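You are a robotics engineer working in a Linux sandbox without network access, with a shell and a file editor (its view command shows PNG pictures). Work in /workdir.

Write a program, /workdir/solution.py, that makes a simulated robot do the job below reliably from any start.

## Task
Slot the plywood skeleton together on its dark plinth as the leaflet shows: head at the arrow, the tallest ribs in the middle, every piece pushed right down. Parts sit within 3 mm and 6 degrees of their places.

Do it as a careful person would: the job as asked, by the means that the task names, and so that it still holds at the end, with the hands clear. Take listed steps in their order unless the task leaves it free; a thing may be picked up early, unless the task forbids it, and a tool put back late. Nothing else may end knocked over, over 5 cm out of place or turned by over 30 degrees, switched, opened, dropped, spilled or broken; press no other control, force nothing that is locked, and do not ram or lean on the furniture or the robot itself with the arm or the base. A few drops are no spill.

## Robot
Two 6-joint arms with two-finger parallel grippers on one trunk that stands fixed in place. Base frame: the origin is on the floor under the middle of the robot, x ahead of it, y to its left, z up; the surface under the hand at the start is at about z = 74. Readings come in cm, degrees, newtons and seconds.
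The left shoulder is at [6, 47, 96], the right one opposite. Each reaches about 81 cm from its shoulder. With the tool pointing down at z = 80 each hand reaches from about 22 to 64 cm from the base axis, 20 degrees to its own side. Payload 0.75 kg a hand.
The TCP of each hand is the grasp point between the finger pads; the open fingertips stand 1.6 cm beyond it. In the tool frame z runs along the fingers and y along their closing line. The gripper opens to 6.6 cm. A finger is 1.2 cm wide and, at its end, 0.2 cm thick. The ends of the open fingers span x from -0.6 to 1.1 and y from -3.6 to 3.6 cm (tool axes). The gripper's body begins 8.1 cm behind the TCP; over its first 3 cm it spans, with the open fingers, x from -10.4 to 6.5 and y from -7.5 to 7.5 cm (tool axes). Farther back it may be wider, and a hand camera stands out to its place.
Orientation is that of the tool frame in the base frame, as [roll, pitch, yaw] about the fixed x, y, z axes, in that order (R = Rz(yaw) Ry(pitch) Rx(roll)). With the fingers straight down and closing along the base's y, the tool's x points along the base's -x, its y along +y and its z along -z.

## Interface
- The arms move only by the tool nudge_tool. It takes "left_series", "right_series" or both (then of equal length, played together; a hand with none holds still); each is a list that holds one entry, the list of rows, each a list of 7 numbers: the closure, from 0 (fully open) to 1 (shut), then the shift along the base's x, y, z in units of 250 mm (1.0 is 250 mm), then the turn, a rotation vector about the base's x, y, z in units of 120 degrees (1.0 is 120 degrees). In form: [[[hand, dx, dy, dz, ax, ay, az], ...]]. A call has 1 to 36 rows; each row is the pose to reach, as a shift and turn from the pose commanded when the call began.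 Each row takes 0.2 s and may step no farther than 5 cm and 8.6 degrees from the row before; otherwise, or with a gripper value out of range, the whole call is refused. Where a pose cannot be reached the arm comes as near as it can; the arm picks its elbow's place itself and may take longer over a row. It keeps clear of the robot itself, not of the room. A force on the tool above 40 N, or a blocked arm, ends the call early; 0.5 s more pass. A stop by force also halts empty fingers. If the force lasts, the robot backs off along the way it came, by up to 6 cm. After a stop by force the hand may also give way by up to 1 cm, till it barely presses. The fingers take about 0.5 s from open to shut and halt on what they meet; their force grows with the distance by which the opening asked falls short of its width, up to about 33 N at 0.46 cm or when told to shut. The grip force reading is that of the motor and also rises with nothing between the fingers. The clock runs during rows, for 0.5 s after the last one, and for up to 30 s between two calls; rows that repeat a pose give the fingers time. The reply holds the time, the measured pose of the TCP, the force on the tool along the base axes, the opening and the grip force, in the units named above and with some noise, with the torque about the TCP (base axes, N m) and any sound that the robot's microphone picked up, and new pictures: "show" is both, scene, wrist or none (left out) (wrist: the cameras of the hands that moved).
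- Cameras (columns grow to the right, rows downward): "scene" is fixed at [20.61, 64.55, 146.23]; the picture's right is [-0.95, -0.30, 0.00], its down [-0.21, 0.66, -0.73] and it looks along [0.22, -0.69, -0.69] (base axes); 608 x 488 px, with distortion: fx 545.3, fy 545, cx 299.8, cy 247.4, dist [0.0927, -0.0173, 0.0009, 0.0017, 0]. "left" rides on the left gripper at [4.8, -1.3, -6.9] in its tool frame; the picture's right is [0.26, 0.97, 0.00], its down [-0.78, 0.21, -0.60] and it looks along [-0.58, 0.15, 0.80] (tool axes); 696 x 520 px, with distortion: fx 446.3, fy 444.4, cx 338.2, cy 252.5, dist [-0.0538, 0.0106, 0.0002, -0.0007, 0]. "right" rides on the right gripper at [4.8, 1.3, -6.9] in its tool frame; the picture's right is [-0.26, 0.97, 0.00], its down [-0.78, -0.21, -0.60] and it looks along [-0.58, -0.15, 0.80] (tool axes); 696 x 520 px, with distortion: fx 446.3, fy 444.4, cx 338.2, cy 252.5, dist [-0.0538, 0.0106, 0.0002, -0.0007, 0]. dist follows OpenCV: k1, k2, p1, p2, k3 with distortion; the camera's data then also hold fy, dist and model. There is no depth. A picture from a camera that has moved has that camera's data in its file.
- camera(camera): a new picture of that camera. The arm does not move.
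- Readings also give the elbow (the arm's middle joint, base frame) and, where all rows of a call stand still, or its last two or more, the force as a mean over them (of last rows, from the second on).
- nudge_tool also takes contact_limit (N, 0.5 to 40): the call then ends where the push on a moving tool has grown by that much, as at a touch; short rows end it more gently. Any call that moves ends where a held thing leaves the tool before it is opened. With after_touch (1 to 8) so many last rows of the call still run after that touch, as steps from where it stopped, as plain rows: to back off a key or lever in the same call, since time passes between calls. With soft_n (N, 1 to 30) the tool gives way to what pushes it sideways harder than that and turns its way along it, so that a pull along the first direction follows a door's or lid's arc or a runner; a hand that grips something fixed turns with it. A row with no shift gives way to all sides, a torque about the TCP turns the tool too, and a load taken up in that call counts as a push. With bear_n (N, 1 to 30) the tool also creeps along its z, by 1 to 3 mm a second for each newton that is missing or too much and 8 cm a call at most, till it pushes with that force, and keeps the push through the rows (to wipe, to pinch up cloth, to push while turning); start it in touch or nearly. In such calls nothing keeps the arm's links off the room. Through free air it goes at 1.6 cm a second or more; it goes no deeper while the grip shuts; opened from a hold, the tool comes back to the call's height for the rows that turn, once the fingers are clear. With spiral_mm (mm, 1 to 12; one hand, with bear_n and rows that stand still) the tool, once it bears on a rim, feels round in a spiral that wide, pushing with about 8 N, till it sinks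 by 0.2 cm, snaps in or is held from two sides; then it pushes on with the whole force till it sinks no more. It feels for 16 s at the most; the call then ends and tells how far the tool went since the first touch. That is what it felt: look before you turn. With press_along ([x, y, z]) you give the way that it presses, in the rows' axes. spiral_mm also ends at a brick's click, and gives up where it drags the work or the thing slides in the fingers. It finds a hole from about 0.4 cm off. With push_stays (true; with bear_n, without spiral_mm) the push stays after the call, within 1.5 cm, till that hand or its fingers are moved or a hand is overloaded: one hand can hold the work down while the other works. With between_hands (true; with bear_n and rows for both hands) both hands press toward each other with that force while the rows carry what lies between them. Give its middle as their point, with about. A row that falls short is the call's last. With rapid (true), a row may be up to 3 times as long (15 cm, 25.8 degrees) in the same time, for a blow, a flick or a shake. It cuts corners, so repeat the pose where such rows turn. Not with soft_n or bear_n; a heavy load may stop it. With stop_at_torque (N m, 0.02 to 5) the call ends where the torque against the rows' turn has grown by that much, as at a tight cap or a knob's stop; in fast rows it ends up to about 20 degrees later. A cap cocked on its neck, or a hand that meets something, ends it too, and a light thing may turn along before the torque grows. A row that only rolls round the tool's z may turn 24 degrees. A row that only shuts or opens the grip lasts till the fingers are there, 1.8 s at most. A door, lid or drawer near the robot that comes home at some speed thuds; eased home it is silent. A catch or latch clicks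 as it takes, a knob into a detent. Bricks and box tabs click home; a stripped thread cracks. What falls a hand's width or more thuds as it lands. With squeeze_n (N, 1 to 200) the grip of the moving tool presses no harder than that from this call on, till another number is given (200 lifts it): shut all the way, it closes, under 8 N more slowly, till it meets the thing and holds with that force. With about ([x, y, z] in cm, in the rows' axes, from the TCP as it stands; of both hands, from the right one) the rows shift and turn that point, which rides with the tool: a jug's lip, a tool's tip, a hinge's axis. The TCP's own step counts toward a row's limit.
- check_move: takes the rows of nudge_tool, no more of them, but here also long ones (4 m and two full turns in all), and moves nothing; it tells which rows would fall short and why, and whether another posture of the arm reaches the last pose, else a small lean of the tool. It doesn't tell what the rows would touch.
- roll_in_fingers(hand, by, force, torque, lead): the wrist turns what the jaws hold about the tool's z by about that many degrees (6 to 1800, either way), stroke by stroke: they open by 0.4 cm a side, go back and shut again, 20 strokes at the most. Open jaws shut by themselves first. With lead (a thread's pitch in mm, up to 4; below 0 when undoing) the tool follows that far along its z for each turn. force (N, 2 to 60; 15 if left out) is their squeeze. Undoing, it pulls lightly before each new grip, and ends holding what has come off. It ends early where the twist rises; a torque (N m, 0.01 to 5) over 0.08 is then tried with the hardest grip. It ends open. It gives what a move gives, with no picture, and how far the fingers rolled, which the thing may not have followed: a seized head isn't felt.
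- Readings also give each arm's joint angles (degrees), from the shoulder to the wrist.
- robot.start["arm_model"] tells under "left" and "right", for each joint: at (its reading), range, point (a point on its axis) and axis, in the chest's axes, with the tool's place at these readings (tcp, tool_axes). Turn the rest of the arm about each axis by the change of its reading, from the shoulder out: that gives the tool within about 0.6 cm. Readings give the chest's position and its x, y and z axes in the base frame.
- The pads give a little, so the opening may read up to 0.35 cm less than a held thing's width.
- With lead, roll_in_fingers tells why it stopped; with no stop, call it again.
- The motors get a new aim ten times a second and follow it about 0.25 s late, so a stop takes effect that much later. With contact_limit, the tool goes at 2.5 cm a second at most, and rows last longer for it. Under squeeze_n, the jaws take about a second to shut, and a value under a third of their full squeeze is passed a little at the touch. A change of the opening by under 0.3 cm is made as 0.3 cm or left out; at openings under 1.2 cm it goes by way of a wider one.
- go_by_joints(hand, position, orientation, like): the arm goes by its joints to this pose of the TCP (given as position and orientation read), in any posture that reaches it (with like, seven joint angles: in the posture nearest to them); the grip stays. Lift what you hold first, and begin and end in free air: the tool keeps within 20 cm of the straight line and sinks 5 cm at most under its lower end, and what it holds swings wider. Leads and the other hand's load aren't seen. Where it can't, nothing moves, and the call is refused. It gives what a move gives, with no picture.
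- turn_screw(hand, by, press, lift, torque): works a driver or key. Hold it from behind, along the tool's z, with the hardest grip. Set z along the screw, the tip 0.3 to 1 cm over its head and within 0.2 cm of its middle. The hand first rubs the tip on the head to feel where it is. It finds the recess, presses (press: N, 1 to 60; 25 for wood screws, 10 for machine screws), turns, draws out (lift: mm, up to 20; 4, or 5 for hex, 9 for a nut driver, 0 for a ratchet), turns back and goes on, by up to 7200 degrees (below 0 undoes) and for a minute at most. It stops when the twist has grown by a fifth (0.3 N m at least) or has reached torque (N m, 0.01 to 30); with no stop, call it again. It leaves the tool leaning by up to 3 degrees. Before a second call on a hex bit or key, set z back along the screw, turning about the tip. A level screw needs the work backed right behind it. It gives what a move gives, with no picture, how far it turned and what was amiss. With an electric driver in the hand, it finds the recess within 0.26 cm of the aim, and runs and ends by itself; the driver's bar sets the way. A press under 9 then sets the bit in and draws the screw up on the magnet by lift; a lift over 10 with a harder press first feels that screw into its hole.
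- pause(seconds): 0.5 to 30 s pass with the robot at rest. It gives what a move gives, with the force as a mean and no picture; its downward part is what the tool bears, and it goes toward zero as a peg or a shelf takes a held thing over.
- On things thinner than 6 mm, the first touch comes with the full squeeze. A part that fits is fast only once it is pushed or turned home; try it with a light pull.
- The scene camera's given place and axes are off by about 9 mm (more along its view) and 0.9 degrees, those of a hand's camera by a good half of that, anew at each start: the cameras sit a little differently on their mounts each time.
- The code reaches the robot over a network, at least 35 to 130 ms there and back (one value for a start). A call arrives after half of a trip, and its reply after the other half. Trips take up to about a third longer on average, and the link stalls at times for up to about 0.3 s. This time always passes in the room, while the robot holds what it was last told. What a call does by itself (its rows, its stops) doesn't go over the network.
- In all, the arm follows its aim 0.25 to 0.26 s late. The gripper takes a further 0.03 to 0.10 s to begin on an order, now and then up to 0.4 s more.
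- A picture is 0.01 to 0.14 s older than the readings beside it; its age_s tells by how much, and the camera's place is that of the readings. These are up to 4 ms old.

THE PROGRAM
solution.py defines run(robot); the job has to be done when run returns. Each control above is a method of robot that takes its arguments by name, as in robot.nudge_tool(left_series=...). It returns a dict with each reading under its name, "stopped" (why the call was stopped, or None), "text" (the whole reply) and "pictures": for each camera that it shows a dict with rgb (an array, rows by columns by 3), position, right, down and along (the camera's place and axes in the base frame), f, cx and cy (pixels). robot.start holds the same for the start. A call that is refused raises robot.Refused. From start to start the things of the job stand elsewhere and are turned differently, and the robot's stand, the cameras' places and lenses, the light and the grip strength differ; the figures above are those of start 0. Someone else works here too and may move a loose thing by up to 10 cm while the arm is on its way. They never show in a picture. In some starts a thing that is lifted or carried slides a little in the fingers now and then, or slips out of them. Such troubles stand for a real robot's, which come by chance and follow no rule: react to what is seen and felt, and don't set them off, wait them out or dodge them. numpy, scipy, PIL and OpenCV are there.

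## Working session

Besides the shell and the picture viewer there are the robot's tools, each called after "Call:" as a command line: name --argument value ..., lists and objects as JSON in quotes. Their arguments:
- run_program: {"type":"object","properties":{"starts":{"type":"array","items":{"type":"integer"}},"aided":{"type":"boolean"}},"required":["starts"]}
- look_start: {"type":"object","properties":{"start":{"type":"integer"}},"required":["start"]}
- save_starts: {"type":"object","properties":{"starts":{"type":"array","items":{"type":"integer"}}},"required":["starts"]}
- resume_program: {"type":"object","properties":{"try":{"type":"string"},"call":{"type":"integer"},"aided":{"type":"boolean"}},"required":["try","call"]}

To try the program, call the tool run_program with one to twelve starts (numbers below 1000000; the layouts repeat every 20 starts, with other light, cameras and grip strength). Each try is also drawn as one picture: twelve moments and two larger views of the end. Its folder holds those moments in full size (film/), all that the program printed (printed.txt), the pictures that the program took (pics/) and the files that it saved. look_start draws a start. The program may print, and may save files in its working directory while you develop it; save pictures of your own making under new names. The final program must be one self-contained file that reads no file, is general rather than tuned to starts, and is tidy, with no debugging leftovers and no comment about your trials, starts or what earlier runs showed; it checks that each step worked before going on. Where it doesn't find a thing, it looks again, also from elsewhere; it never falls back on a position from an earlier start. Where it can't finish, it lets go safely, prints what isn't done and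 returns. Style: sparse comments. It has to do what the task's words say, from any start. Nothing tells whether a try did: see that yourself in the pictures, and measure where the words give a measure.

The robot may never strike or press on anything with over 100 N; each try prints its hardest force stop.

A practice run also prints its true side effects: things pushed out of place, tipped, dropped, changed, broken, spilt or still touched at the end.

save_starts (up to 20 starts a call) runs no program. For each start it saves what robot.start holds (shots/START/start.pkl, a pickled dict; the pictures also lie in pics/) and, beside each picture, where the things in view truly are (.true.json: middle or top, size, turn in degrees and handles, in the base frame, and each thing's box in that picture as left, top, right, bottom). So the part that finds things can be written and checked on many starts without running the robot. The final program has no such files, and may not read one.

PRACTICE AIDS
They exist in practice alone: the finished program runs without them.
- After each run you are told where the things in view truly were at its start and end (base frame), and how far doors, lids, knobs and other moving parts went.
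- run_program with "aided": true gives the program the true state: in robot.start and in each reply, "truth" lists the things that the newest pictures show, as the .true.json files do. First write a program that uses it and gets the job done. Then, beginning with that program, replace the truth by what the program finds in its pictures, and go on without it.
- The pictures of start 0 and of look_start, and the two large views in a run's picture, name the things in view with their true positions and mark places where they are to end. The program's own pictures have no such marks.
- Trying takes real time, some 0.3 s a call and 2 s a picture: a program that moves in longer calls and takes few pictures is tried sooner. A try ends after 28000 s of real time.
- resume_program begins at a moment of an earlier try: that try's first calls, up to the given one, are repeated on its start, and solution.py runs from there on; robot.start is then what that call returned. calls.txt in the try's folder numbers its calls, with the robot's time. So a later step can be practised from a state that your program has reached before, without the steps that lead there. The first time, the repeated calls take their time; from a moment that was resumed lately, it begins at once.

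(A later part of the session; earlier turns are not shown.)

Call:
run_program --starts '[9,10,11,13,14,20,25]'

```text
start 9: the program ran to its end; ended at 1930 s after 1030 calls; force stops 0; side effects: none; picture: runs/036_start9/film.png
truly, at the start (base frame, cm): dark plinth middle [47.5, -13.7, 74.7], turned -99.0 degrees; pair of legs middle [33.4, -2.1, 78.0], turned -91.0 degrees; pair of legs middle [32.0, -9.8, 78.0], turned -91.0 degrees; backbone middle [58.8, -12.2, 77.0], turned -90.0 degrees; shortest rib middle [33.9, 15.9, 78.0], turned -91.0 degrees; short rib middle [31.7, -24.2, 78.9], turned -91.0 degrees; tall rib middle [33.6, 5.1, 79.8], turned -91.0 degrees; tallest rib middle [34.0, 23.1, 80.7], turned -91.0 degrees; tallest rib middle [31.8, -17.0, 80.7], turned -91.0 degrees; tall rib middle [31.6, -27.8, 79.8], turned -91.0 degrees; short rib middle [33.7, 8.7, 78.9], turned -91.0 degrees; shortest rib middle [33.5, 1.5, 78.0], turned -91.0 degrees; tail bone middle [34.0, 19.5, 76.5], turned -91.0 degrees; tail bone middle [31.7, -20.6, 76.5], turned -91.0 degrees; neck crosspiece middle [31.9, -13.4, 75.9], turned -91.0 degrees; skull half middle [33.7, 12.3, 76.3], turned -1.0 degrees
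truly, at the end (base frame, cm): dark plinth middle [47.5, -13.7, 74.7], turned -99.0 degrees; pair of legs middle [49.0, -4.8, 78.0], turned -99.0 degrees; pair of legs middle [46.1, -22.6, 78.0], turned -99.0 degrees; backbone middle [47.4, -14.9, 80.8], turned -99.0 degrees; shortest rib middle [46.4, -20.6, 81.5], turned -99.0 degrees; short rib middle [46.7, -18.6, 82.4], turned -100.0 degrees; tall rib middle [48.0, -10.7, 83.3], turned -100.0 degrees; tallest rib middle [47.7, -12.7, 84.2], turned -99.0 degrees; tallest rib middle [47.4, -14.7, 84.2], turned -99.0 degrees; tall rib middle [47.1, -16.7, 83.3], turned 81.0 degrees; short rib middle [48.4, -8.8, 82.4], turned -100.0 degrees; shortest rib middle [48.7, -6.8, 81.5], turned -99.0 degrees; tail bone middle [45.6, -25.1, 81.2], turned -100.0 degrees; tail bone middle [45.2, -27.5, 80.2], turned -99.0 degrees; neck crosspiece middle [49.7, -0.5, 82.6], turned -99.0 degrees; skull half middle [48.6, 0.9, 83.3], turned -99.0 degrees
212 TESTDROP tall rib 46 -18 85
215 Trouble: the tall rib slipped out of the fingers.
316 Trouble: the tall rib or its place does not show where it should.
456 Trouble: the tall rib does not sit in its place.
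798 TESTDROP neck crosspiece 45 -2 86
801 Trouble: the neck crosspiece slipped out of the fingers.
924 TESTDROP skull half 35 -2 79
927 Trouble: the skull half slipped out of the fingers.
1030 The skeleton is complete.
real 1985 cpu 412 p1 p1 b1 A1 A1 A1 B0 B1 B0 B1 A2 B1 B1 C1 C'1 D1 D1 D1 t1 t1 t1 n0 n1 s1 s0 s1

start 10: the program ran to its end; ended at 1599 s after 880 calls; force stops 0; side effects: none; picture: runs/036_start10/film.png
truly, at the start (base frame, cm): dark plinth middle [48.8, -6.3, 74.7], turned -95.0 degrees; pair of legs middle [32.4, -8.4, 78.0], turned -94.0 degrees; pair of legs middle [34.9, -20.5, 78.0], turned -92.0 degrees; backbone middle [60.0, -12.3, 77.0], turned -93.0 degrees; shortest rib middle [33.7, 9.6, 78.0], turned -94.0 degrees; short rib middle [34.5, -34.9, 78.9], turned -92.0 degrees; tall rib middle [32.9, -1.2, 79.8], turned -94.0 degrees; tallest rib middle [34.1, 16.8, 80.7], turned -94.0 degrees; tallest rib middle [34.7, -27.7, 80.7], turned -92.0 degrees; tall rib middle [34.4, -38.5, 79.8], turned -92.0 degrees; short rib middle [33.2, 2.4, 78.9], turned -94.0 degrees; shortest rib middle [32.7, -4.8, 78.0], turned -94.0 degrees; tail bone middle [33.9, 13.2, 76.5], turned -94.0 degrees; tail bone middle [34.6, -31.3, 76.5], turned -92.0 degrees; neck crosspiece middle [34.8, -24.1, 75.9], turned -92.0 degrees; skull half middle [33.4, 6.0, 76.3], turned -4.0 degrees
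truly, at the end (base frame, cm): dark plinth middle [48.8, -6.3, 74.7], turned -95.0 degrees; pair of legs middle [49.6, 2.6, 78.0], turned -95.0 degrees; pair of legs middle [48.0, -15.3, 78.0], turned -95.0 degrees; backbone middle [48.7, -7.5, 80.8], turned -95.0 degrees; shortest rib middle [49.4, 0.6, 81.5], turned -93.0 degrees; short rib middle [49.3, -1.4, 82.4], turned -94.0 degrees; tall rib middle [48.5, -9.3, 83.3], turned -96.0 degrees; tallest rib middle [48.9, -5.3, 84.2], turned 85.0 degrees; tallest rib middle [48.7, -7.3, 84.2], turned -95.0 degrees; tall rib middle [49.1, -3.3, 83.3], turned -95.0 degrees; short rib middle [48.3, -11.3, 82.4], turned -95.0 degrees; shortest rib middle [48.1, -13.3, 81.5], turned -96.0 degrees; tail bone middle [47.7, -17.9, 81.2], turned -95.0 degrees; tail bone middle [47.5, -20.3, 80.2], turned -95.0 degrees; neck crosspiece middle [50.0, 7.0, 82.6], turned -95.0 degrees; skull half middle [48.8, 8.3, 83.3], turned -95.0 degrees
153 TESTDROP tallest rib 34 16 80
156 Trouble: the tallest rib slipped out of the fingers.
394 TESTDROP shortest rib 39 6 86
397 Trouble: the shortest rib slipped out of the fingers.
678 TESTDROP skull half 34 5 82
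681 Trouble: the skull half slipped out of the fingers.
880 The skeleton is complete.
real 1735 cpu 340 p1 p1 b1 A1 A0 A1 B1 B1 C1 C1 D1 D0 D1 t1 t1 t1 n1 n1 s0 s1 s1 s1 s1

start 11: the program ran to its end; ended at 1570 s after 860 calls; force stops 0; side effects: none; picture: runs/036_start11/film.png
truly, at the start (base frame, cm): dark plinth middle [48.1, -12.0, 74.7], turned -82.0 degrees; pair of legs middle [32.9, -5.4, 78.0], turned -89.0 degrees; pair of legs middle [34.7, -12.2, 78.0], turned -98.0 degrees; backbone middle [59.8, -4.4, 77.0], turned -82.0 degrees; shortest rib middle [32.5, 12.6, 78.0], turned -89.0 degrees; short rib middle [32.7, -26.5, 78.9], turned -98.0 degrees; tall rib middle [32.7, 1.8, 79.8], turned -89.0 degrees; tallest rib middle [32.4, 19.7, 80.7], turned -89.0 degrees; tallest rib middle [33.7, -19.3, 80.7], turned -98.0 degrees; tall rib middle [32.2, -30.0, 79.8], turned -98.0 degrees; short rib middle [32.6, 5.4, 78.9], turned -89.0 degrees; shortest rib middle [32.8, -1.8, 78.0], turned -89.0 degrees; tail bone middle [32.4, 16.2, 76.5], turned -89.0 degrees; tail bone middle [33.2, -22.9, 76.5], turned -98.0 degrees; neck crosspiece middle [34.2, -15.8, 75.9], turned -98.0 degrees; skull half middle [32.5, 9.0, 76.3], turned 1.0 degrees
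truly, at the end (base frame, cm): dark plinth middle [48.1, -12.0, 74.7], turned -82.0 degrees; pair of legs middle [49.4, -20.7, 78.1], turned -82.0 degrees; pair of legs middle [32.9, -5.5, 78.0], turned 91.0 degrees; backbone middle [48.4, -12.7, 79.6], turned -83.0 degrees; shortest rib middle [32.5, 12.5, 78.0], turned -89.0 degrees; short rib middle [32.7, -26.5, 78.9], turned -98.0 degrees; tall rib middle [32.7, 1.7, 79.8], turned -89.0 degrees; tallest rib middle [32.4, 19.7, 80.7], turned -89.0 degrees; tallest rib middle [33.7, -19.3, 80.7], turned -98.0 degrees; tall rib middle [32.2, -30.0, 79.8], turned -98.0 degrees; short rib middle [32.6, 5.3, 78.9], turned -89.0 degrees; shortest rib middle [32.8, -1.9, 78.0], turned -89.0 degrees; tail bone middle [32.4, 16.1, 76.5], turned -89.0 degrees; tail bone middle [33.2, -22.9, 76.5], turned -98.0 degrees; neck crosspiece middle [34.2, -15.8, 75.9], turned -98.0 degrees; skull half middle [32.5, 8.9, 76.3], turned 1.0 degrees
70 TESTDROP pair of legs 35 -12 78
73 Trouble: the pair of legs slipped out of the fingers.
204 Trouble: the backbone does not sit in its place.
242 Trouble: the backbone was not found.
347 Trouble: the right arm was stopped in row 7 (right hand): the held thing left the tool; the commanded pose is now the measured one.
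348 Trouble while putting back: the backbone slipped out of the fingers.
474 Trouble: the pair of legs does not sit in its place.
621 Trouble: the backbone does not sit in its place.
834 Trouble: the pair of legs does not go in.
860 Not done: the pair of legs is not in its place; the backbone is not in its place; the tallest rib is not in its place; the tallest rib is not in its place; the tall rib is not in its place; the tall rib is not in its place; the short rib is not in its place; the short rib is not in its place; the shortest rib is not in its place; the shortest rib is not in its place; the tail bone is not in its place; the tail bone is not in its place; the neck crosspiece is not in its place; the skull half is not in its place; the skull half is not in its place.
real 2129 cpu 684 p1 p0 p1 b'2 p2 p3 p4 b1 p8 p1

start 13: the program ran to its end; ended at 1363 s after 786 calls; force stops 0; side effects: none; picture: runs/036_start13/film.png
truly, at the start (base frame, cm): dark plinth middle [48.2, 7.3, 74.7], turned -98.0 degrees; pair of legs middle [32.0, 6.2, 78.0], turned -89.0 degrees; pair of legs middle [32.3, 0.5, 78.0], turned -92.0 degrees; backbone middle [59.3, 7.6, 77.0], turned -92.0 degrees; shortest rib middle [31.6, 24.2, 78.0], turned -89.0 degrees; short rib middle [31.9, -13.9, 78.9], turned -92.0 degrees; tall rib middle [31.8, 13.4, 79.8], turned -89.0 degrees; tallest rib middle [31.4, 31.4, 80.7], turned -89.0 degrees; tallest rib middle [32.1, -6.7, 80.7], turned -92.0 degrees; tall rib middle [31.8, -17.5, 79.8], turned -92.0 degrees; short rib middle [31.7, 17.0, 78.9], turned -89.0 degrees; shortest rib middle [31.9, 9.8, 78.0], turned -89.0 degrees; tail bone middle [31.5, 27.8, 76.5], turned -89.0 degrees; tail bone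 middle [32.0, -10.3, 76.5], turned -92.0 degrees; neck crosspiece middle [32.2, -3.1, 75.9], turned -92.0 degrees; skull half middle [31.6, 20.6, 76.3], turned 1.0 degrees
truly, at the end (base frame, cm): dark plinth middle [48.2, 7.3, 74.7], turned -98.0 degrees; pair of legs middle [47.0, -1.6, 78.0], turned -98.0 degrees; pair of legs middle [49.3, 16.3, 78.0], turned -98.0 degrees; backbone middle [48.0, 6.1, 80.8], turned -97.0 degrees; shortest rib middle [49.1, 14.3, 81.5], turned -97.0 degrees; short rib middle [47.6, 2.4, 82.4], turned -97.0 degrees; tall rib middle [48.6, 10.3, 83.3], turned -97.0 degrees; tallest rib middle [48.1, 6.3, 84.2], turned -97.0 degrees; tallest rib middle [48.3, 8.3, 84.2], turned -97.0 degrees; tall rib middle [47.8, 4.3, 83.3], turned -97.0 degrees; short rib middle [48.8, 12.3, 82.4], turned -97.0 degrees; shortest rib middle [47.3, 0.4, 81.5], turned -97.0 degrees; tail bone middle [46.7, -4.2, 81.2], turned -97.0 degrees; tail bone middle [46.4, -6.6, 80.2], turned -98.0 degrees; neck crosspiece middle [49.9, 20.6, 82.6], turned 86.0 degrees; skull half middle [48.6, 21.9, 83.3], turned -94.0 degrees
440 TESTDROP tail bone 32 25 80
443 Trouble: the tail bone slipped out of the fingers.
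531 TESTDROP neck crosspiece 32 -3 78
534 Trouble: the neck crosspiece slipped out of the fingers.
629 TESTDROP skull half 48 20 88
632 Trouble: the skull half slipped out of the fingers.
786 The skeleton is complete.
real 1461 cpu 276 p1 p1 b1 A'1 A1 B1 B1 C1 C1 D1 D1 t1 t0 t1 n0 n1 s0 s1 s1 s1

start 14: the program ran to its end; ended at 967 s after 257 calls; force stops 0; side effects: none; picture: runs/036_start14/film.png
truly, at the start (base frame, cm): dark plinth middle [47.9, -4.1, 74.7], turned -90.0 degrees; pair of legs middle [34.2, 5.7, 78.0], turned -92.0 degrees; pair of legs middle [34.4, -10.5, 78.0], turned -90.0 degrees; backbone middle [58.6, 5.4, 77.0], turned -96.0 degrees; shortest rib middle [34.8, 23.7, 78.0], turned -92.0 degrees; short rib middle [34.5, -24.9, 78.9], turned -90.0 degrees; tall rib middle [34.4, 12.9, 79.8], turned -92.0 degrees; tallest rib middle [35.1, 30.9, 80.7], turned -92.0 degrees; tallest rib middle [34.4, -17.7, 80.7], turned -90.0 degrees; tall rib middle [34.5, -28.5, 79.8], turned -90.0 degrees; short rib middle [34.6, 16.5, 78.9], turned -92.0 degrees; shortest rib middle [34.3, 9.3, 78.0], turned -92.0 degrees; tail bone middle [35.0, 27.3, 76.5], turned -92.0 degrees; tail bone middle [34.5, -21.3, 76.5], turned -90.0 degrees; neck crosspiece middle [34.4, -14.1, 75.9], turned -90.0 degrees; skull half middle [34.7, 20.1, 76.3], turned -2.0 degrees
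truly, at the end (base frame, cm): dark plinth middle [47.9, -4.1, 74.7], turned -90.0 degrees; pair of legs middle [47.9, 4.9, 78.0], turned -91.0 degrees; pair of legs middle [47.8, -13.1, 78.0], turned -90.0 degrees; backbone middle [39.5, 23.6, 77.1], turned -19.0 degrees; shortest rib middle [34.8, 23.2, 78.0], turned -92.0 degrees; short rib middle [34.5, -24.9, 78.9], turned -90.0 degrees; tall rib middle [34.4, 12.9, 79.8], turned -92.0 degrees; tallest rib middle [35.1, 30.9, 80.7], turned -92.0 degrees; tallest rib middle [34.4, -17.7, 80.7], turned -90.0 degrees; tall rib middle [34.5, -28.5, 79.8], turned -90.0 degrees; short rib middle [34.6, 16.5, 78.9], turned -92.0 degrees; shortest rib middle [34.3, 9.3, 78.0], turned -92.0 degrees; tail bone middle [35.1, 27.3, 76.6], turned -94.0 degrees; tail bone middle [34.5, -21.3, 76.5], turned -90.0 degrees; neck crosspiece middle [34.4, -14.1, 75.9], turned -90.0 degrees; skull half middle [34.7, 20.1, 76.3], turned -2.0 degrees
108 TESTDROP backbone 49 -3 83
111 Trouble: test drop stayed in the fingers.
113 Trouble while putting back: the backbone cannot be handed over.
135 Trouble: the tail bone was not found.
137 Trouble while putting back: the backbone cannot be handed over.
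158 Trouble: the tail bone was not found.
160 Trouble while putting back: the backbone cannot be handed over.
181 Trouble: the tail bone was not found.
183 Trouble while putting back: the backbone cannot be handed over.
202 Trouble: the tail bone was not found.
204 Trouble while putting back: the backbone cannot be handed over.
225 Trouble: the tail bone was not found.
227 Trouble while putting back: the backbone cannot be handed over.
248 Trouble: the tail bone was not found.
250 Trouble while putting back: the backbone cannot be handed over.
252 Trouble while putting back: the backbone cannot be handed over.
255 Trouble while leaving: the left arm had to lay its piece down.
257 Not done: the backbone is not in its place; the tallest rib is not in its place; the tallest rib is not in its place; the tall rib is not in its place; the tall rib is not in its place; the short rib is not in its place; the short rib is not in its place; the shortest rib is not in its place; the shortest rib is not in its place; the tail bone is not in its place; the tail bone is not in its place; the neck crosspiece is not in its place; the skull half is not in its place; the skull half is not in its place.
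real 1821 cpu 752 p1 p1 b0

start 20: the program ran to its end; ended at 1593 s after 867 calls; force stops 0; side effects: none; picture: runs/036_start20/film.png
truly, at the start (base frame, cm): dark plinth middle [47.2, -5.7, 74.7], turned -96.0 degrees; pair of legs middle [32.9, 1.0, 78.0], turned -89.0 degrees; pair of legs middle [33.2, -9.5, 78.0], turned -94.0 degrees; backbone middle [59.1, -8.3, 77.0], turned -88.0 degrees; shortest rib middle [32.4, 19.0, 78.0], turned -89.0 degrees; short rib middle [32.3, -23.9, 78.9], turned -94.0 degrees; tall rib middle [32.7, 8.2, 79.8], turned -89.0 degrees; tallest rib middle [32.3, 26.2, 80.7], turned -89.0 degrees; tallest rib middle [32.7, -16.7, 80.7], turned -94.0 degrees; tall rib middle [32.1, -27.5, 79.8], turned -94.0 degrees; short rib middle [32.6, 11.8, 78.9], turned -89.0 degrees; shortest rib middle [32.8, 4.6, 78.0], turned -89.0 degrees; tail bone middle [32.3, 22.6, 76.5], turned -89.0 degrees; tail bone middle [32.5, -20.3, 76.5], turned -94.0 degrees; neck crosspiece middle [33.0, -13.1, 75.9], turned -94.0 degrees; skull half middle [32.5, 15.4, 76.3], turned 1.0 degrees
truly, at the end (base frame, cm): dark plinth middle [47.2, -5.7, 74.7], turned -96.0 degrees; pair of legs middle [48.1, 3.3, 78.0], turned -96.0 degrees; pair of legs middle [46.3, -14.6, 78.0], turned -96.0 degrees; backbone middle [47.1, -6.8, 80.8], turned -96.0 degrees; shortest rib middle [47.9, 1.3, 81.5], turned -96.0 degrees; short rib middle [46.7, -10.6, 82.4], turned -96.0 degrees; tall rib middle [47.5, -2.7, 83.3], turned -96.0 degrees; tallest rib middle [47.3, -4.6, 84.2], turned 84.0 degrees; tallest rib middle [47.1, -6.6, 84.2], turned -96.0 degrees; tall rib middle [46.9, -8.7, 83.3], turned -96.0 degrees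; short rib middle [47.7, -0.7, 82.4], turned -96.0 degrees; shortest rib middle [46.5, -12.6, 81.5], turned -96.0 degrees; tail bone middle [46.1, -17.2, 81.2], turned -96.0 degrees; tail bone middle [45.8, -19.6, 80.2], turned -96.0 degrees; neck crosspiece middle [48.5, 7.7, 82.6], turned -95.0 degrees; skull half middle [47.2, 9.0, 83.3], turned -95.0 degrees
162 TESTDROP tallest rib 43 15 88
165 Trouble: the tallest rib slipped out of the fingers.
210 Trouble: the tallest rib is not where it was.
520 TESTDROP tail bone 34 17 81
523 Trouble: the tail bone slipped out of the fingers.
747 TESTDROP skull half 33 -31 78
750 Trouble: the skull half slipped out of the fingers.
867 The skeleton is complete.
real 1817 cpu 394 p1 p1 b1 A1 A0 A'1 B1 B1 C1 C1 D1 D1 t1 t0 t1 t1 n1 n1 s1 s0 s1 s1

start 25: the program ran to its end; ended at 1558 s after 850 calls; force stops 0; side effects: none; picture: runs/036_start25/film.png
truly, at the start (base frame, cm): dark plinth middle [43.5, -4.3, 74.7], turned -87.0 degrees; pair of legs middle [44.1, 11.9, 78.0], turned -70.0 degrees; pair of legs middle [28.4, -6.4, 78.0], turned -95.0 degrees; backbone middle [55.5, -0.1, 77.0], turned -88.0 degrees; shortest rib middle [37.9, 28.8, 78.0], turned -70.0 degrees; short rib middle [27.1, -20.8, 78.9], turned -95.0 degrees; tall rib middle [41.6, 18.7, 79.8], turned -70.0 degrees; tallest rib middle [35.5, 35.6, 80.7], turned -70.0 degrees; tallest rib middle [27.8, -13.6, 80.7], turned -95.0 degrees; tall rib middle [26.8, -24.4, 79.8], turned -95.0 degrees; short rib middle [40.4, 22.1, 78.9], turned -70.0 degrees; shortest rib middle [42.8, 15.3, 78.0], turned -70.0 degrees; tail bone middle [36.7, 32.2, 76.5], turned -70.0 degrees; tail bone middle [27.4, -17.2, 76.5],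 turned -95.0 degrees; neck crosspiece middle [28.1, -10.0, 75.9], turned -95.0 degrees; skull half middle [39.1, 25.4, 76.3], turned 20.0 degrees
truly, at the end (base frame, cm): dark plinth middle [43.5, -4.3, 74.7], turned -87.0 degrees; pair of legs middle [43.1, 4.7, 78.0], turned -87.0 degrees; pair of legs middle [43.9, -13.3, 78.0], turned -87.0 degrees; backbone middle [43.5, -5.5, 80.8], turned -87.0 degrees; shortest rib middle [43.2, 2.7, 81.5], turned -88.0 degrees; short rib middle [43.3, 0.7, 82.4], turned 93.0 degrees; tall rib middle [43.4, -1.3, 83.3], turned -87.0 degrees; tallest rib middle [43.5, -3.3, 84.2], turned -87.0 degrees; tallest rib middle [43.5, -5.3, 84.2], turned -87.0 degrees; tall rib middle [43.6, -7.3, 83.3], turned -87.0 degrees; short rib middle [43.7, -9.3, 82.4], turned -88.0 degrees; shortest rib middle [43.8, -11.3, 81.5], turned 93.0 degrees; tail bone middle [44.0, -15.9, 81.2], turned -87.0 degrees; tail bone middle [44.1, -18.3, 80.2], turned -88.0 degrees; neck crosspiece middle [42.9, 9.0, 82.6], turned -89.0 degrees; skull half middle [44.2, 10.3, 83.3], turned -89.0 degrees
103 TESTDROP backbone 55 1 82
106 Trouble: the backbone slipped out of the fingers.
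303 TESTDROP short rib 28 -21 78
306 Trouble: the short rib slipped out of the fingers.
641 TESTDROP neck crosspiece 28 -10 78
644 Trouble: the neck crosspiece slipped out of the fingers.
850 The skeleton is complete.
real 1704 cpu 371 p1 p1 b0 b1 A1 A1 B1 B1 C0 C1 C1 C1 D1 D1 D1 t1 t1 t1 n0 n1 s1 s1 s1
```

```bash
cd /workdir; awk '$1>=70 && $1<=350' runs/036_start11/trace.txt | grep -E "^[0-9]+ [0-9]+s" | grep -v " mv" | cut -c1-140 | head -120
```

```text
70 170s  gap 0.51 -0.0 0.0 -0.0 |0.0 0.1 0.0
70 170s PUT plinth -9.0 0.0
70 170s PRINT TESTDROP pair of legs 35 -12 78
73 174s PRINT Trouble: the pair of legs slipped out of the fingers.
73 174s STOW
74 175s STOCK
97 221s CHECK faults [] worst 0.2 0.1 0.3 |0.3 0.1 0.2 at [0 0 0 0 0 0]
112 257s  names views 17 margin [193 193 203] least [150 175 175]
112 257s  racks ['DBCs+DtA', 'pnAtCBs+'] [np.float64(0.9779411764705882), np.float64(0.9703703703703703)]
112 257s STOW
112 257s PICK pair of legs R w0.6(0.0,4.2)t35 c1.1
114 286s  see r 88---9-9
119 295s  gap 0.51 0.2 0.0 -0.3 |0.0 0.0 0.0
119 295s PUT plinth -9.0 0.0
121 302s  vantage yaw -110 dip 28 dist 22 of 15
122 302s  see r 9-7 err 2.9 1.7 23.1 |10.0 -0.3 -1.0 sd 0.5 0.1 0.4 base 48.69 -12.12 -81.8
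123 302s  see l 988 err 2.6 1.8 23.6 |10.0 -0.4 -1.0 sd 0.1 0.1 0.1 base 48.82 -12.15 -82.1
125 304s  see r 9-7 err 0.8 2.5 15.4 |9.7 -0.0 0.4 sd 0.2 0.1 0.2 base 48.81 -12.14 -82.1
126 304s  see l 989 err 0.7 2.7 15.0 |9.7 0.1 0.5 sd 0.1 0.1 0.1 base 48.81 -12.15 -82.2
129 307s  see r 9-7 err -0.4 0.3 7.8 |11.2 0.7 0.0 sd 1.0 0.1 0.7 base 48.80 -12.16 -82.1
130 307s  see l 989 err -0.2 0.1 8.5 |11.0 0.2 -0.1 sd 0.1 0.1 0.1 base 48.83 -12.13 -82.2
132 312s  see r 9-8 err -0.7 0.0 -0.5 |0.5 1.1 -0.2 sd 0.9 0.1 0.5 base 48.83 -12.10 -82.0
133 312s  see l 989 err -0.1 -0.1 0.0 |0.2 0.1 -0.1 sd 0.1 0.1 0.1 base 48.84 -12.15 -82.2
137 317s  see l 999 err 0.1 0.3 -0.0 |-0.2 0.2 -0.1 sd 0.2 0.5 0.2 base 48.82 -12.11 -82.2
137 317s PICK backbone L w0.6(-6.0,2.0)t50 c3.8
140 334s  see l 98
145 342s  gap 0.51 1.6 0.0 -0.2 |0.0 0.1 0.0
145 342s PUT plinth 0.0 0.0
148 350s  vantage yaw 19 dip 28 dist 23 of 21
149 350s  see l 9X-7 err -3.2 5.2 34.3 |0.3 3.2 1.3 sd 1.4 0.5 0.5 base 48.80 -12.07 -82.2
150 350s  see r 9X87 err -3.6 5.2 34.6 |0.3 3.3 1.5 sd 0.1 0.2 0.1 base 48.79 -12.08 -82.2
152 352s  see l 9X-7 err -1.1 4.2 31.9 |0.1 -0.1 0.7 sd 0.5 0.3 0.3 base 48.80 -12.09 -82.2
153 352s  see r 9X88 err -1.4 4.1 31.5 |-0.0 -0.1 1.1 sd 0.1 0.2 0.1 base 48.82 -12.08 -82.2
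160 359s  see l 9X87 err -0.5 3.2 22.5 |-0.4 -3.6 1.2 sd 0.8 0.3 0.4 base 48.79 -12.09 -82.2
161 359s  see r 9X88 err 0.0 3.1 22.4 |-0.4 -3.6 1.4 sd 0.1 0.2 0.1 base 48.82 -12.08 -82.2
166 366s  see l 9X86 err 2.6 1.8 16.7 |0.4 -7.6 1.0 sd 0.7 0.3 0.4 base 48.83 -12.06 -82.1
167 366s  see r 9X98 err 0.9 1.9 16.8 |0.3 -7.6 1.1 sd 0.1 0.2 0.1 base 48.81 -12.09 -82.3
170 374s  vantage yaw 59 dip 42 dist 28 of 21
171 374s  see l 99-6 err 1.4 0.8 33.6 |0.2 -7.9 -0.2 sd 0.8 0.4 0.4 base 48.83 -12.07 -82.4
172 374s  see r 99X7 err 0.9 1.0 33.6 |0.2 -7.9 -0.3 sd 0.2 0.2 0.2 base 48.80 -12.10 -82.2
174 376s  see l 98-7 err 0.0 -1.8 29.3 |-0.1 0.2 -0.0 sd 0.6 0.2 0.3 base 48.82 -12.11 -82.2
175 376s  see r 99X7 err -0.1 -1.8 29.2 |0.0 0.2 -0.2 sd 0.2 0.1 0.2 base 48.82 -12.10 -82.2
182 383s  see l 99-7 err -0.4 -3.5 15.9 |-0.2 -0.2 0.0 sd 1.2 0.3 0.5 base 48.80 -12.09 -82.3
183 383s  see r 98X7 err -1.2 -3.5 15.8 |-0.1 -0.2 0.0 sd 0.2 0.1 0.2 base 48.80 -12.10 -82.2
188 388s  see l 99X6 err 1.2 -0.6 6.8 |0.1 -5.2 -1.1 sd 1.2 0.3 0.5 base 48.86 -12.07 -82.2
189 388s  see r 99X7 err -0.1 -0.1 7.0 |-0.2 -5.4 -0.8 sd 0.2 0.1 0.2 base 48.87 -12.14 -82.3
191 390s  see l 98X6 err 0.9 -0.6 17.7 |-0.5 -4.9 -0.4 sd 1.2 0.3 0.6 base 48.83 -12.15 -82.3
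192 390s  see r 99X8 err 0.7 -0.5 18.0 |-0.4 -4.8 -0.5 sd 0.2 0.1 0.2 base 48.86 -12.14 -82.2
194 393s  see l 99X6 err 0.7 -0.1 2.3 |-0.0 -5.5 -0.3 sd 1.3 0.3 0.6 base 48.90 -12.09 -82.1
195 393s  see r 99X7 err 0.4 -0.2 1.9 |0.0 -5.6 -0.3 sd 0.2 0.1 0.2 base 48.84 -12.12 -82.2
199 398s  see r 98X7 err -0.1 -0.0 -0.2 |0.1 -14.0 -0.3 sd 0.3 0.2 0.3 base 48.86 -12.12 -82.2
201 410s  vantage yaw -21 dip 42 dist 16 of 21
202 410s  see r 9XX8 err -0.1 -0.0 -0.2 |-0.0 -14.1 -0.4 sd 0.2 0.1 0.2 base 48.81 -12.09 -82.0
203 414s  vantage yaw 19 dip 58 dist 17 of 21
204 414s  see r 9XX8 err -0.1 -0.0 -0.2 |-0.2 -13.9 -0.2 sd 0.2 0.1 0.2 base 48.80 -12.06 -82.0
204 414s PRINT Trouble: the backbone does not sit in its place.
204 414s STOW
204 414s STOCK
227 461s  find_at pair of legs True
242 500s  names views 17 margin [190 190 213] least [-270  129  140]
242 500s  find_at pair of legs True
242 500s  find_stray pair of legs True 47.43 -1.56 75.73 n 0.00 0.01 -1.00 up -0.12 0.99 0.01
242 500s  names views 17 margin [212 212 216] least [129 144 146]
242 500s  find_stray backbone False 
242 500s PRINT Trouble: the backbone was not found.
242 500s STOW
242 500s STOCK
263 570s CHECK faults [] worst 0.1 0.3 0.8 |0.7 0.1 0.3 at [0 0 0 0 0 0]
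278 606s  names views 17 margin [199 199 212] least [-269  135  183]
278 606s  find_at pair of legs True
278 606s  find_stray pair of legs True 47.44 -1.57 75.69 n -0.00 -0.00 1.00 up -0.12 0.99 0.00
278 606s  names views 17 margin [215 215 217] least [138 181 193]
278 606s  find_at backbone True
278 606s  find_stray backbone True 48.86 -12.20 80.17 n 0.99 0.13 0.00 up -0.03 0.24 0.97
278 606s  racks ['DBCs+DtA', 'nAtCBs+'] [np.float64(0.9779411764705882), np.float64(0.9703703703703703)]
278 606s STOW
278 606s PICK pair of legs R w2.3(2.1,4.4)t30 c2.2
281 644s  see r 9
289 654s  gap 2.26 3.0 0.0 1.7 |0.0 0.3 0.0
289 654s HANDOVER
290 654s  see r 8
293 671s  see l 9
301 682s  took pair of legs L w0.6(-1.8,4.2)t40 c2.4 gap 0.51 0.3 0.0 0.4 |0.0 -0.1 0.0
301 682s PUT plinth -9.0 0.0
306 704s  vantage yaw 66 dip 42 dist 34 of 15
307 704s  see l 9-8 err -0.4 -3.5 24.7 |-10.1 -0.1 -0.2 sd 1.7 0.3 0.7 base 48.81 -12.14 -81.8
308 704s  see r 9X9 err -0.7 -3.4 24.3 |-10.0 -0.0 -0.2 sd 0.2 0.2 0.3 base 48.77 -12.13 -81.9
310 706s  see l 9-9 err 0.2 -2.2 12.7 |-9.9 0.1 0.1 sd 0.3 0.2 0.3 base 48.77 -12.14 -82.0
311 706s  see r 989 err 0.5 -2.4 13.0 |-9.7 0.3 0.2 sd 0.1 0.2 0.2 base 48.73 -12.06 -82.0
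313 708s  see l 9-8 err 0.3 0.4 9.4 |-11.0 -0.4 0.1 sd 1.8 0.4 0.8 base 48.74 -12.08 -82.1
314 708s  see r 989 err -0.3 0.4 9.5 |-11.0 -0.2 0.0 sd 0.2 0.2 0.2 base 48.73 -12.13 -82.1
316 713s  see l 9-8 err 4.0 0.8 9.7 |-0.1 -0.2 0.4 sd 1.9 0.5 1.0 base 48.73 -12.15 -82.1
317 713s  see r 9X9 err 4.3 1.1 9.1 |0.1 -0.7 0.3 sd 0.2 0.2 0.3 base 48.76 -12.13 -82.1
320 719s  vantage yaw 107 dip 42 dist 28 of 14
321 719s  see l 9-8 err 5.5 1.0 18.7 |-0.3 -0.6 0.1 sd 1.6 0.2 0.4 base 48.76 -12.15 -82.0
322 719s  see r 9-9 err 5.2 0.8 19.5 |-0.3 -0.7 0.3 sd 0.1 0.2 0.2 base 48.78 -12.11 -82.1
324 721s  see l 9-8 err 1.7 -2.7 15.1 |-10.1 0.1 -0.3 sd 0.7 0.3 0.6 base 48.79 -12.11 -82.0
325 721s  see r 9-8 err 1.4 -2.8 15.1 |-10.1 -0.0 -0.3 sd 0.1 0.2 0.2 base 48.79 -12.10 -82.0
331 727s  see l 9-8 err -0.2 0.1 8.9 |-11.4 0.1 -0.0 sd 1.8 0.4 0.8 base 48.79 -12.08 -82.1
332 727s  see r 9-8 err -0.1 0.2 8.8 |-11.3 0.0 -0.0 sd 0.1 0.2 0.2 base 48.81 -12.12 -82.0
334 732s  see l 9-7 err -0.9 0.8 5.0 |0.4 1.0 0.1 sd 1.9 0.5 1.0 base 48.81 -12.19 -82.0
335 732s  see r 9-9 err -0.5 1.3 4.2 |0.8 0.1 -0.0 sd 0.1 0.2 0.3 base 48.82 -12.14 -82.0
339 737s  see r 9-9 err -0.4 0.6 1.9 |1.1 2.4 -0.0 sd 0.1 0.4 0.3 base 48.81 -12.14 -82.1
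339 737s PICK backbone R w0.6(0.0,2.0)t15 c0.4
342 747s  see r 7
347 756s PRINT Trouble: the right arm was stopped in row 7 (right hand): the held thing left the tool; the commanded pose is now the measure
347 756s STOW
348 757s PRINT Trouble while putting back: the backbone slipped out of the fingers.
348 757s STOCK
```

View /workdir/runs/036_start11/film.png

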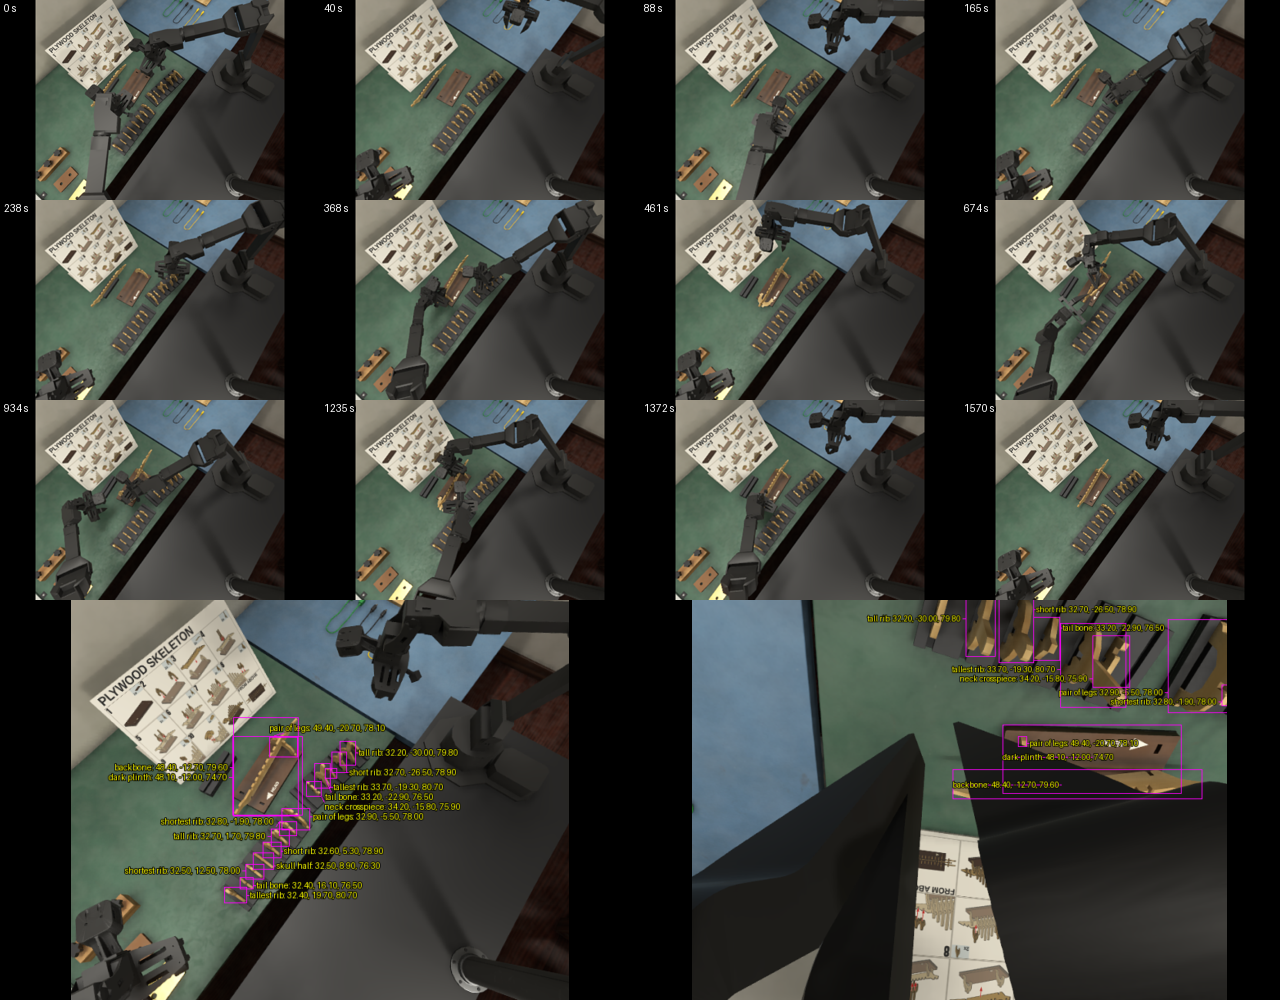

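```bash
cd /workdir && ls && wc -l src/*.py && cat dev/mk.sh
```

```text
__pycache__
dev
pics
runs
shots
solution.py
src
start0
tmp
    96 src/a_geo.py
   192 src/b_shapes.py
   170 src/c_view.py
   197 src/d_world.py
   229 src/e_arm.py
   334 src/f_find.py
   224 src/g_room.py
   232 src/h_plan.py
   252 src/i_job.py
   204 src/j_job.py
  2130 total
#!/bin/sh
cd /workdir; cat src/[a-y]_*.py dev/rec.py dev/dump.py dev/trace.py > solution.py; for x in "$@"; do echo "$x" >> solution.py; done; python -m py_compile solution.py
```

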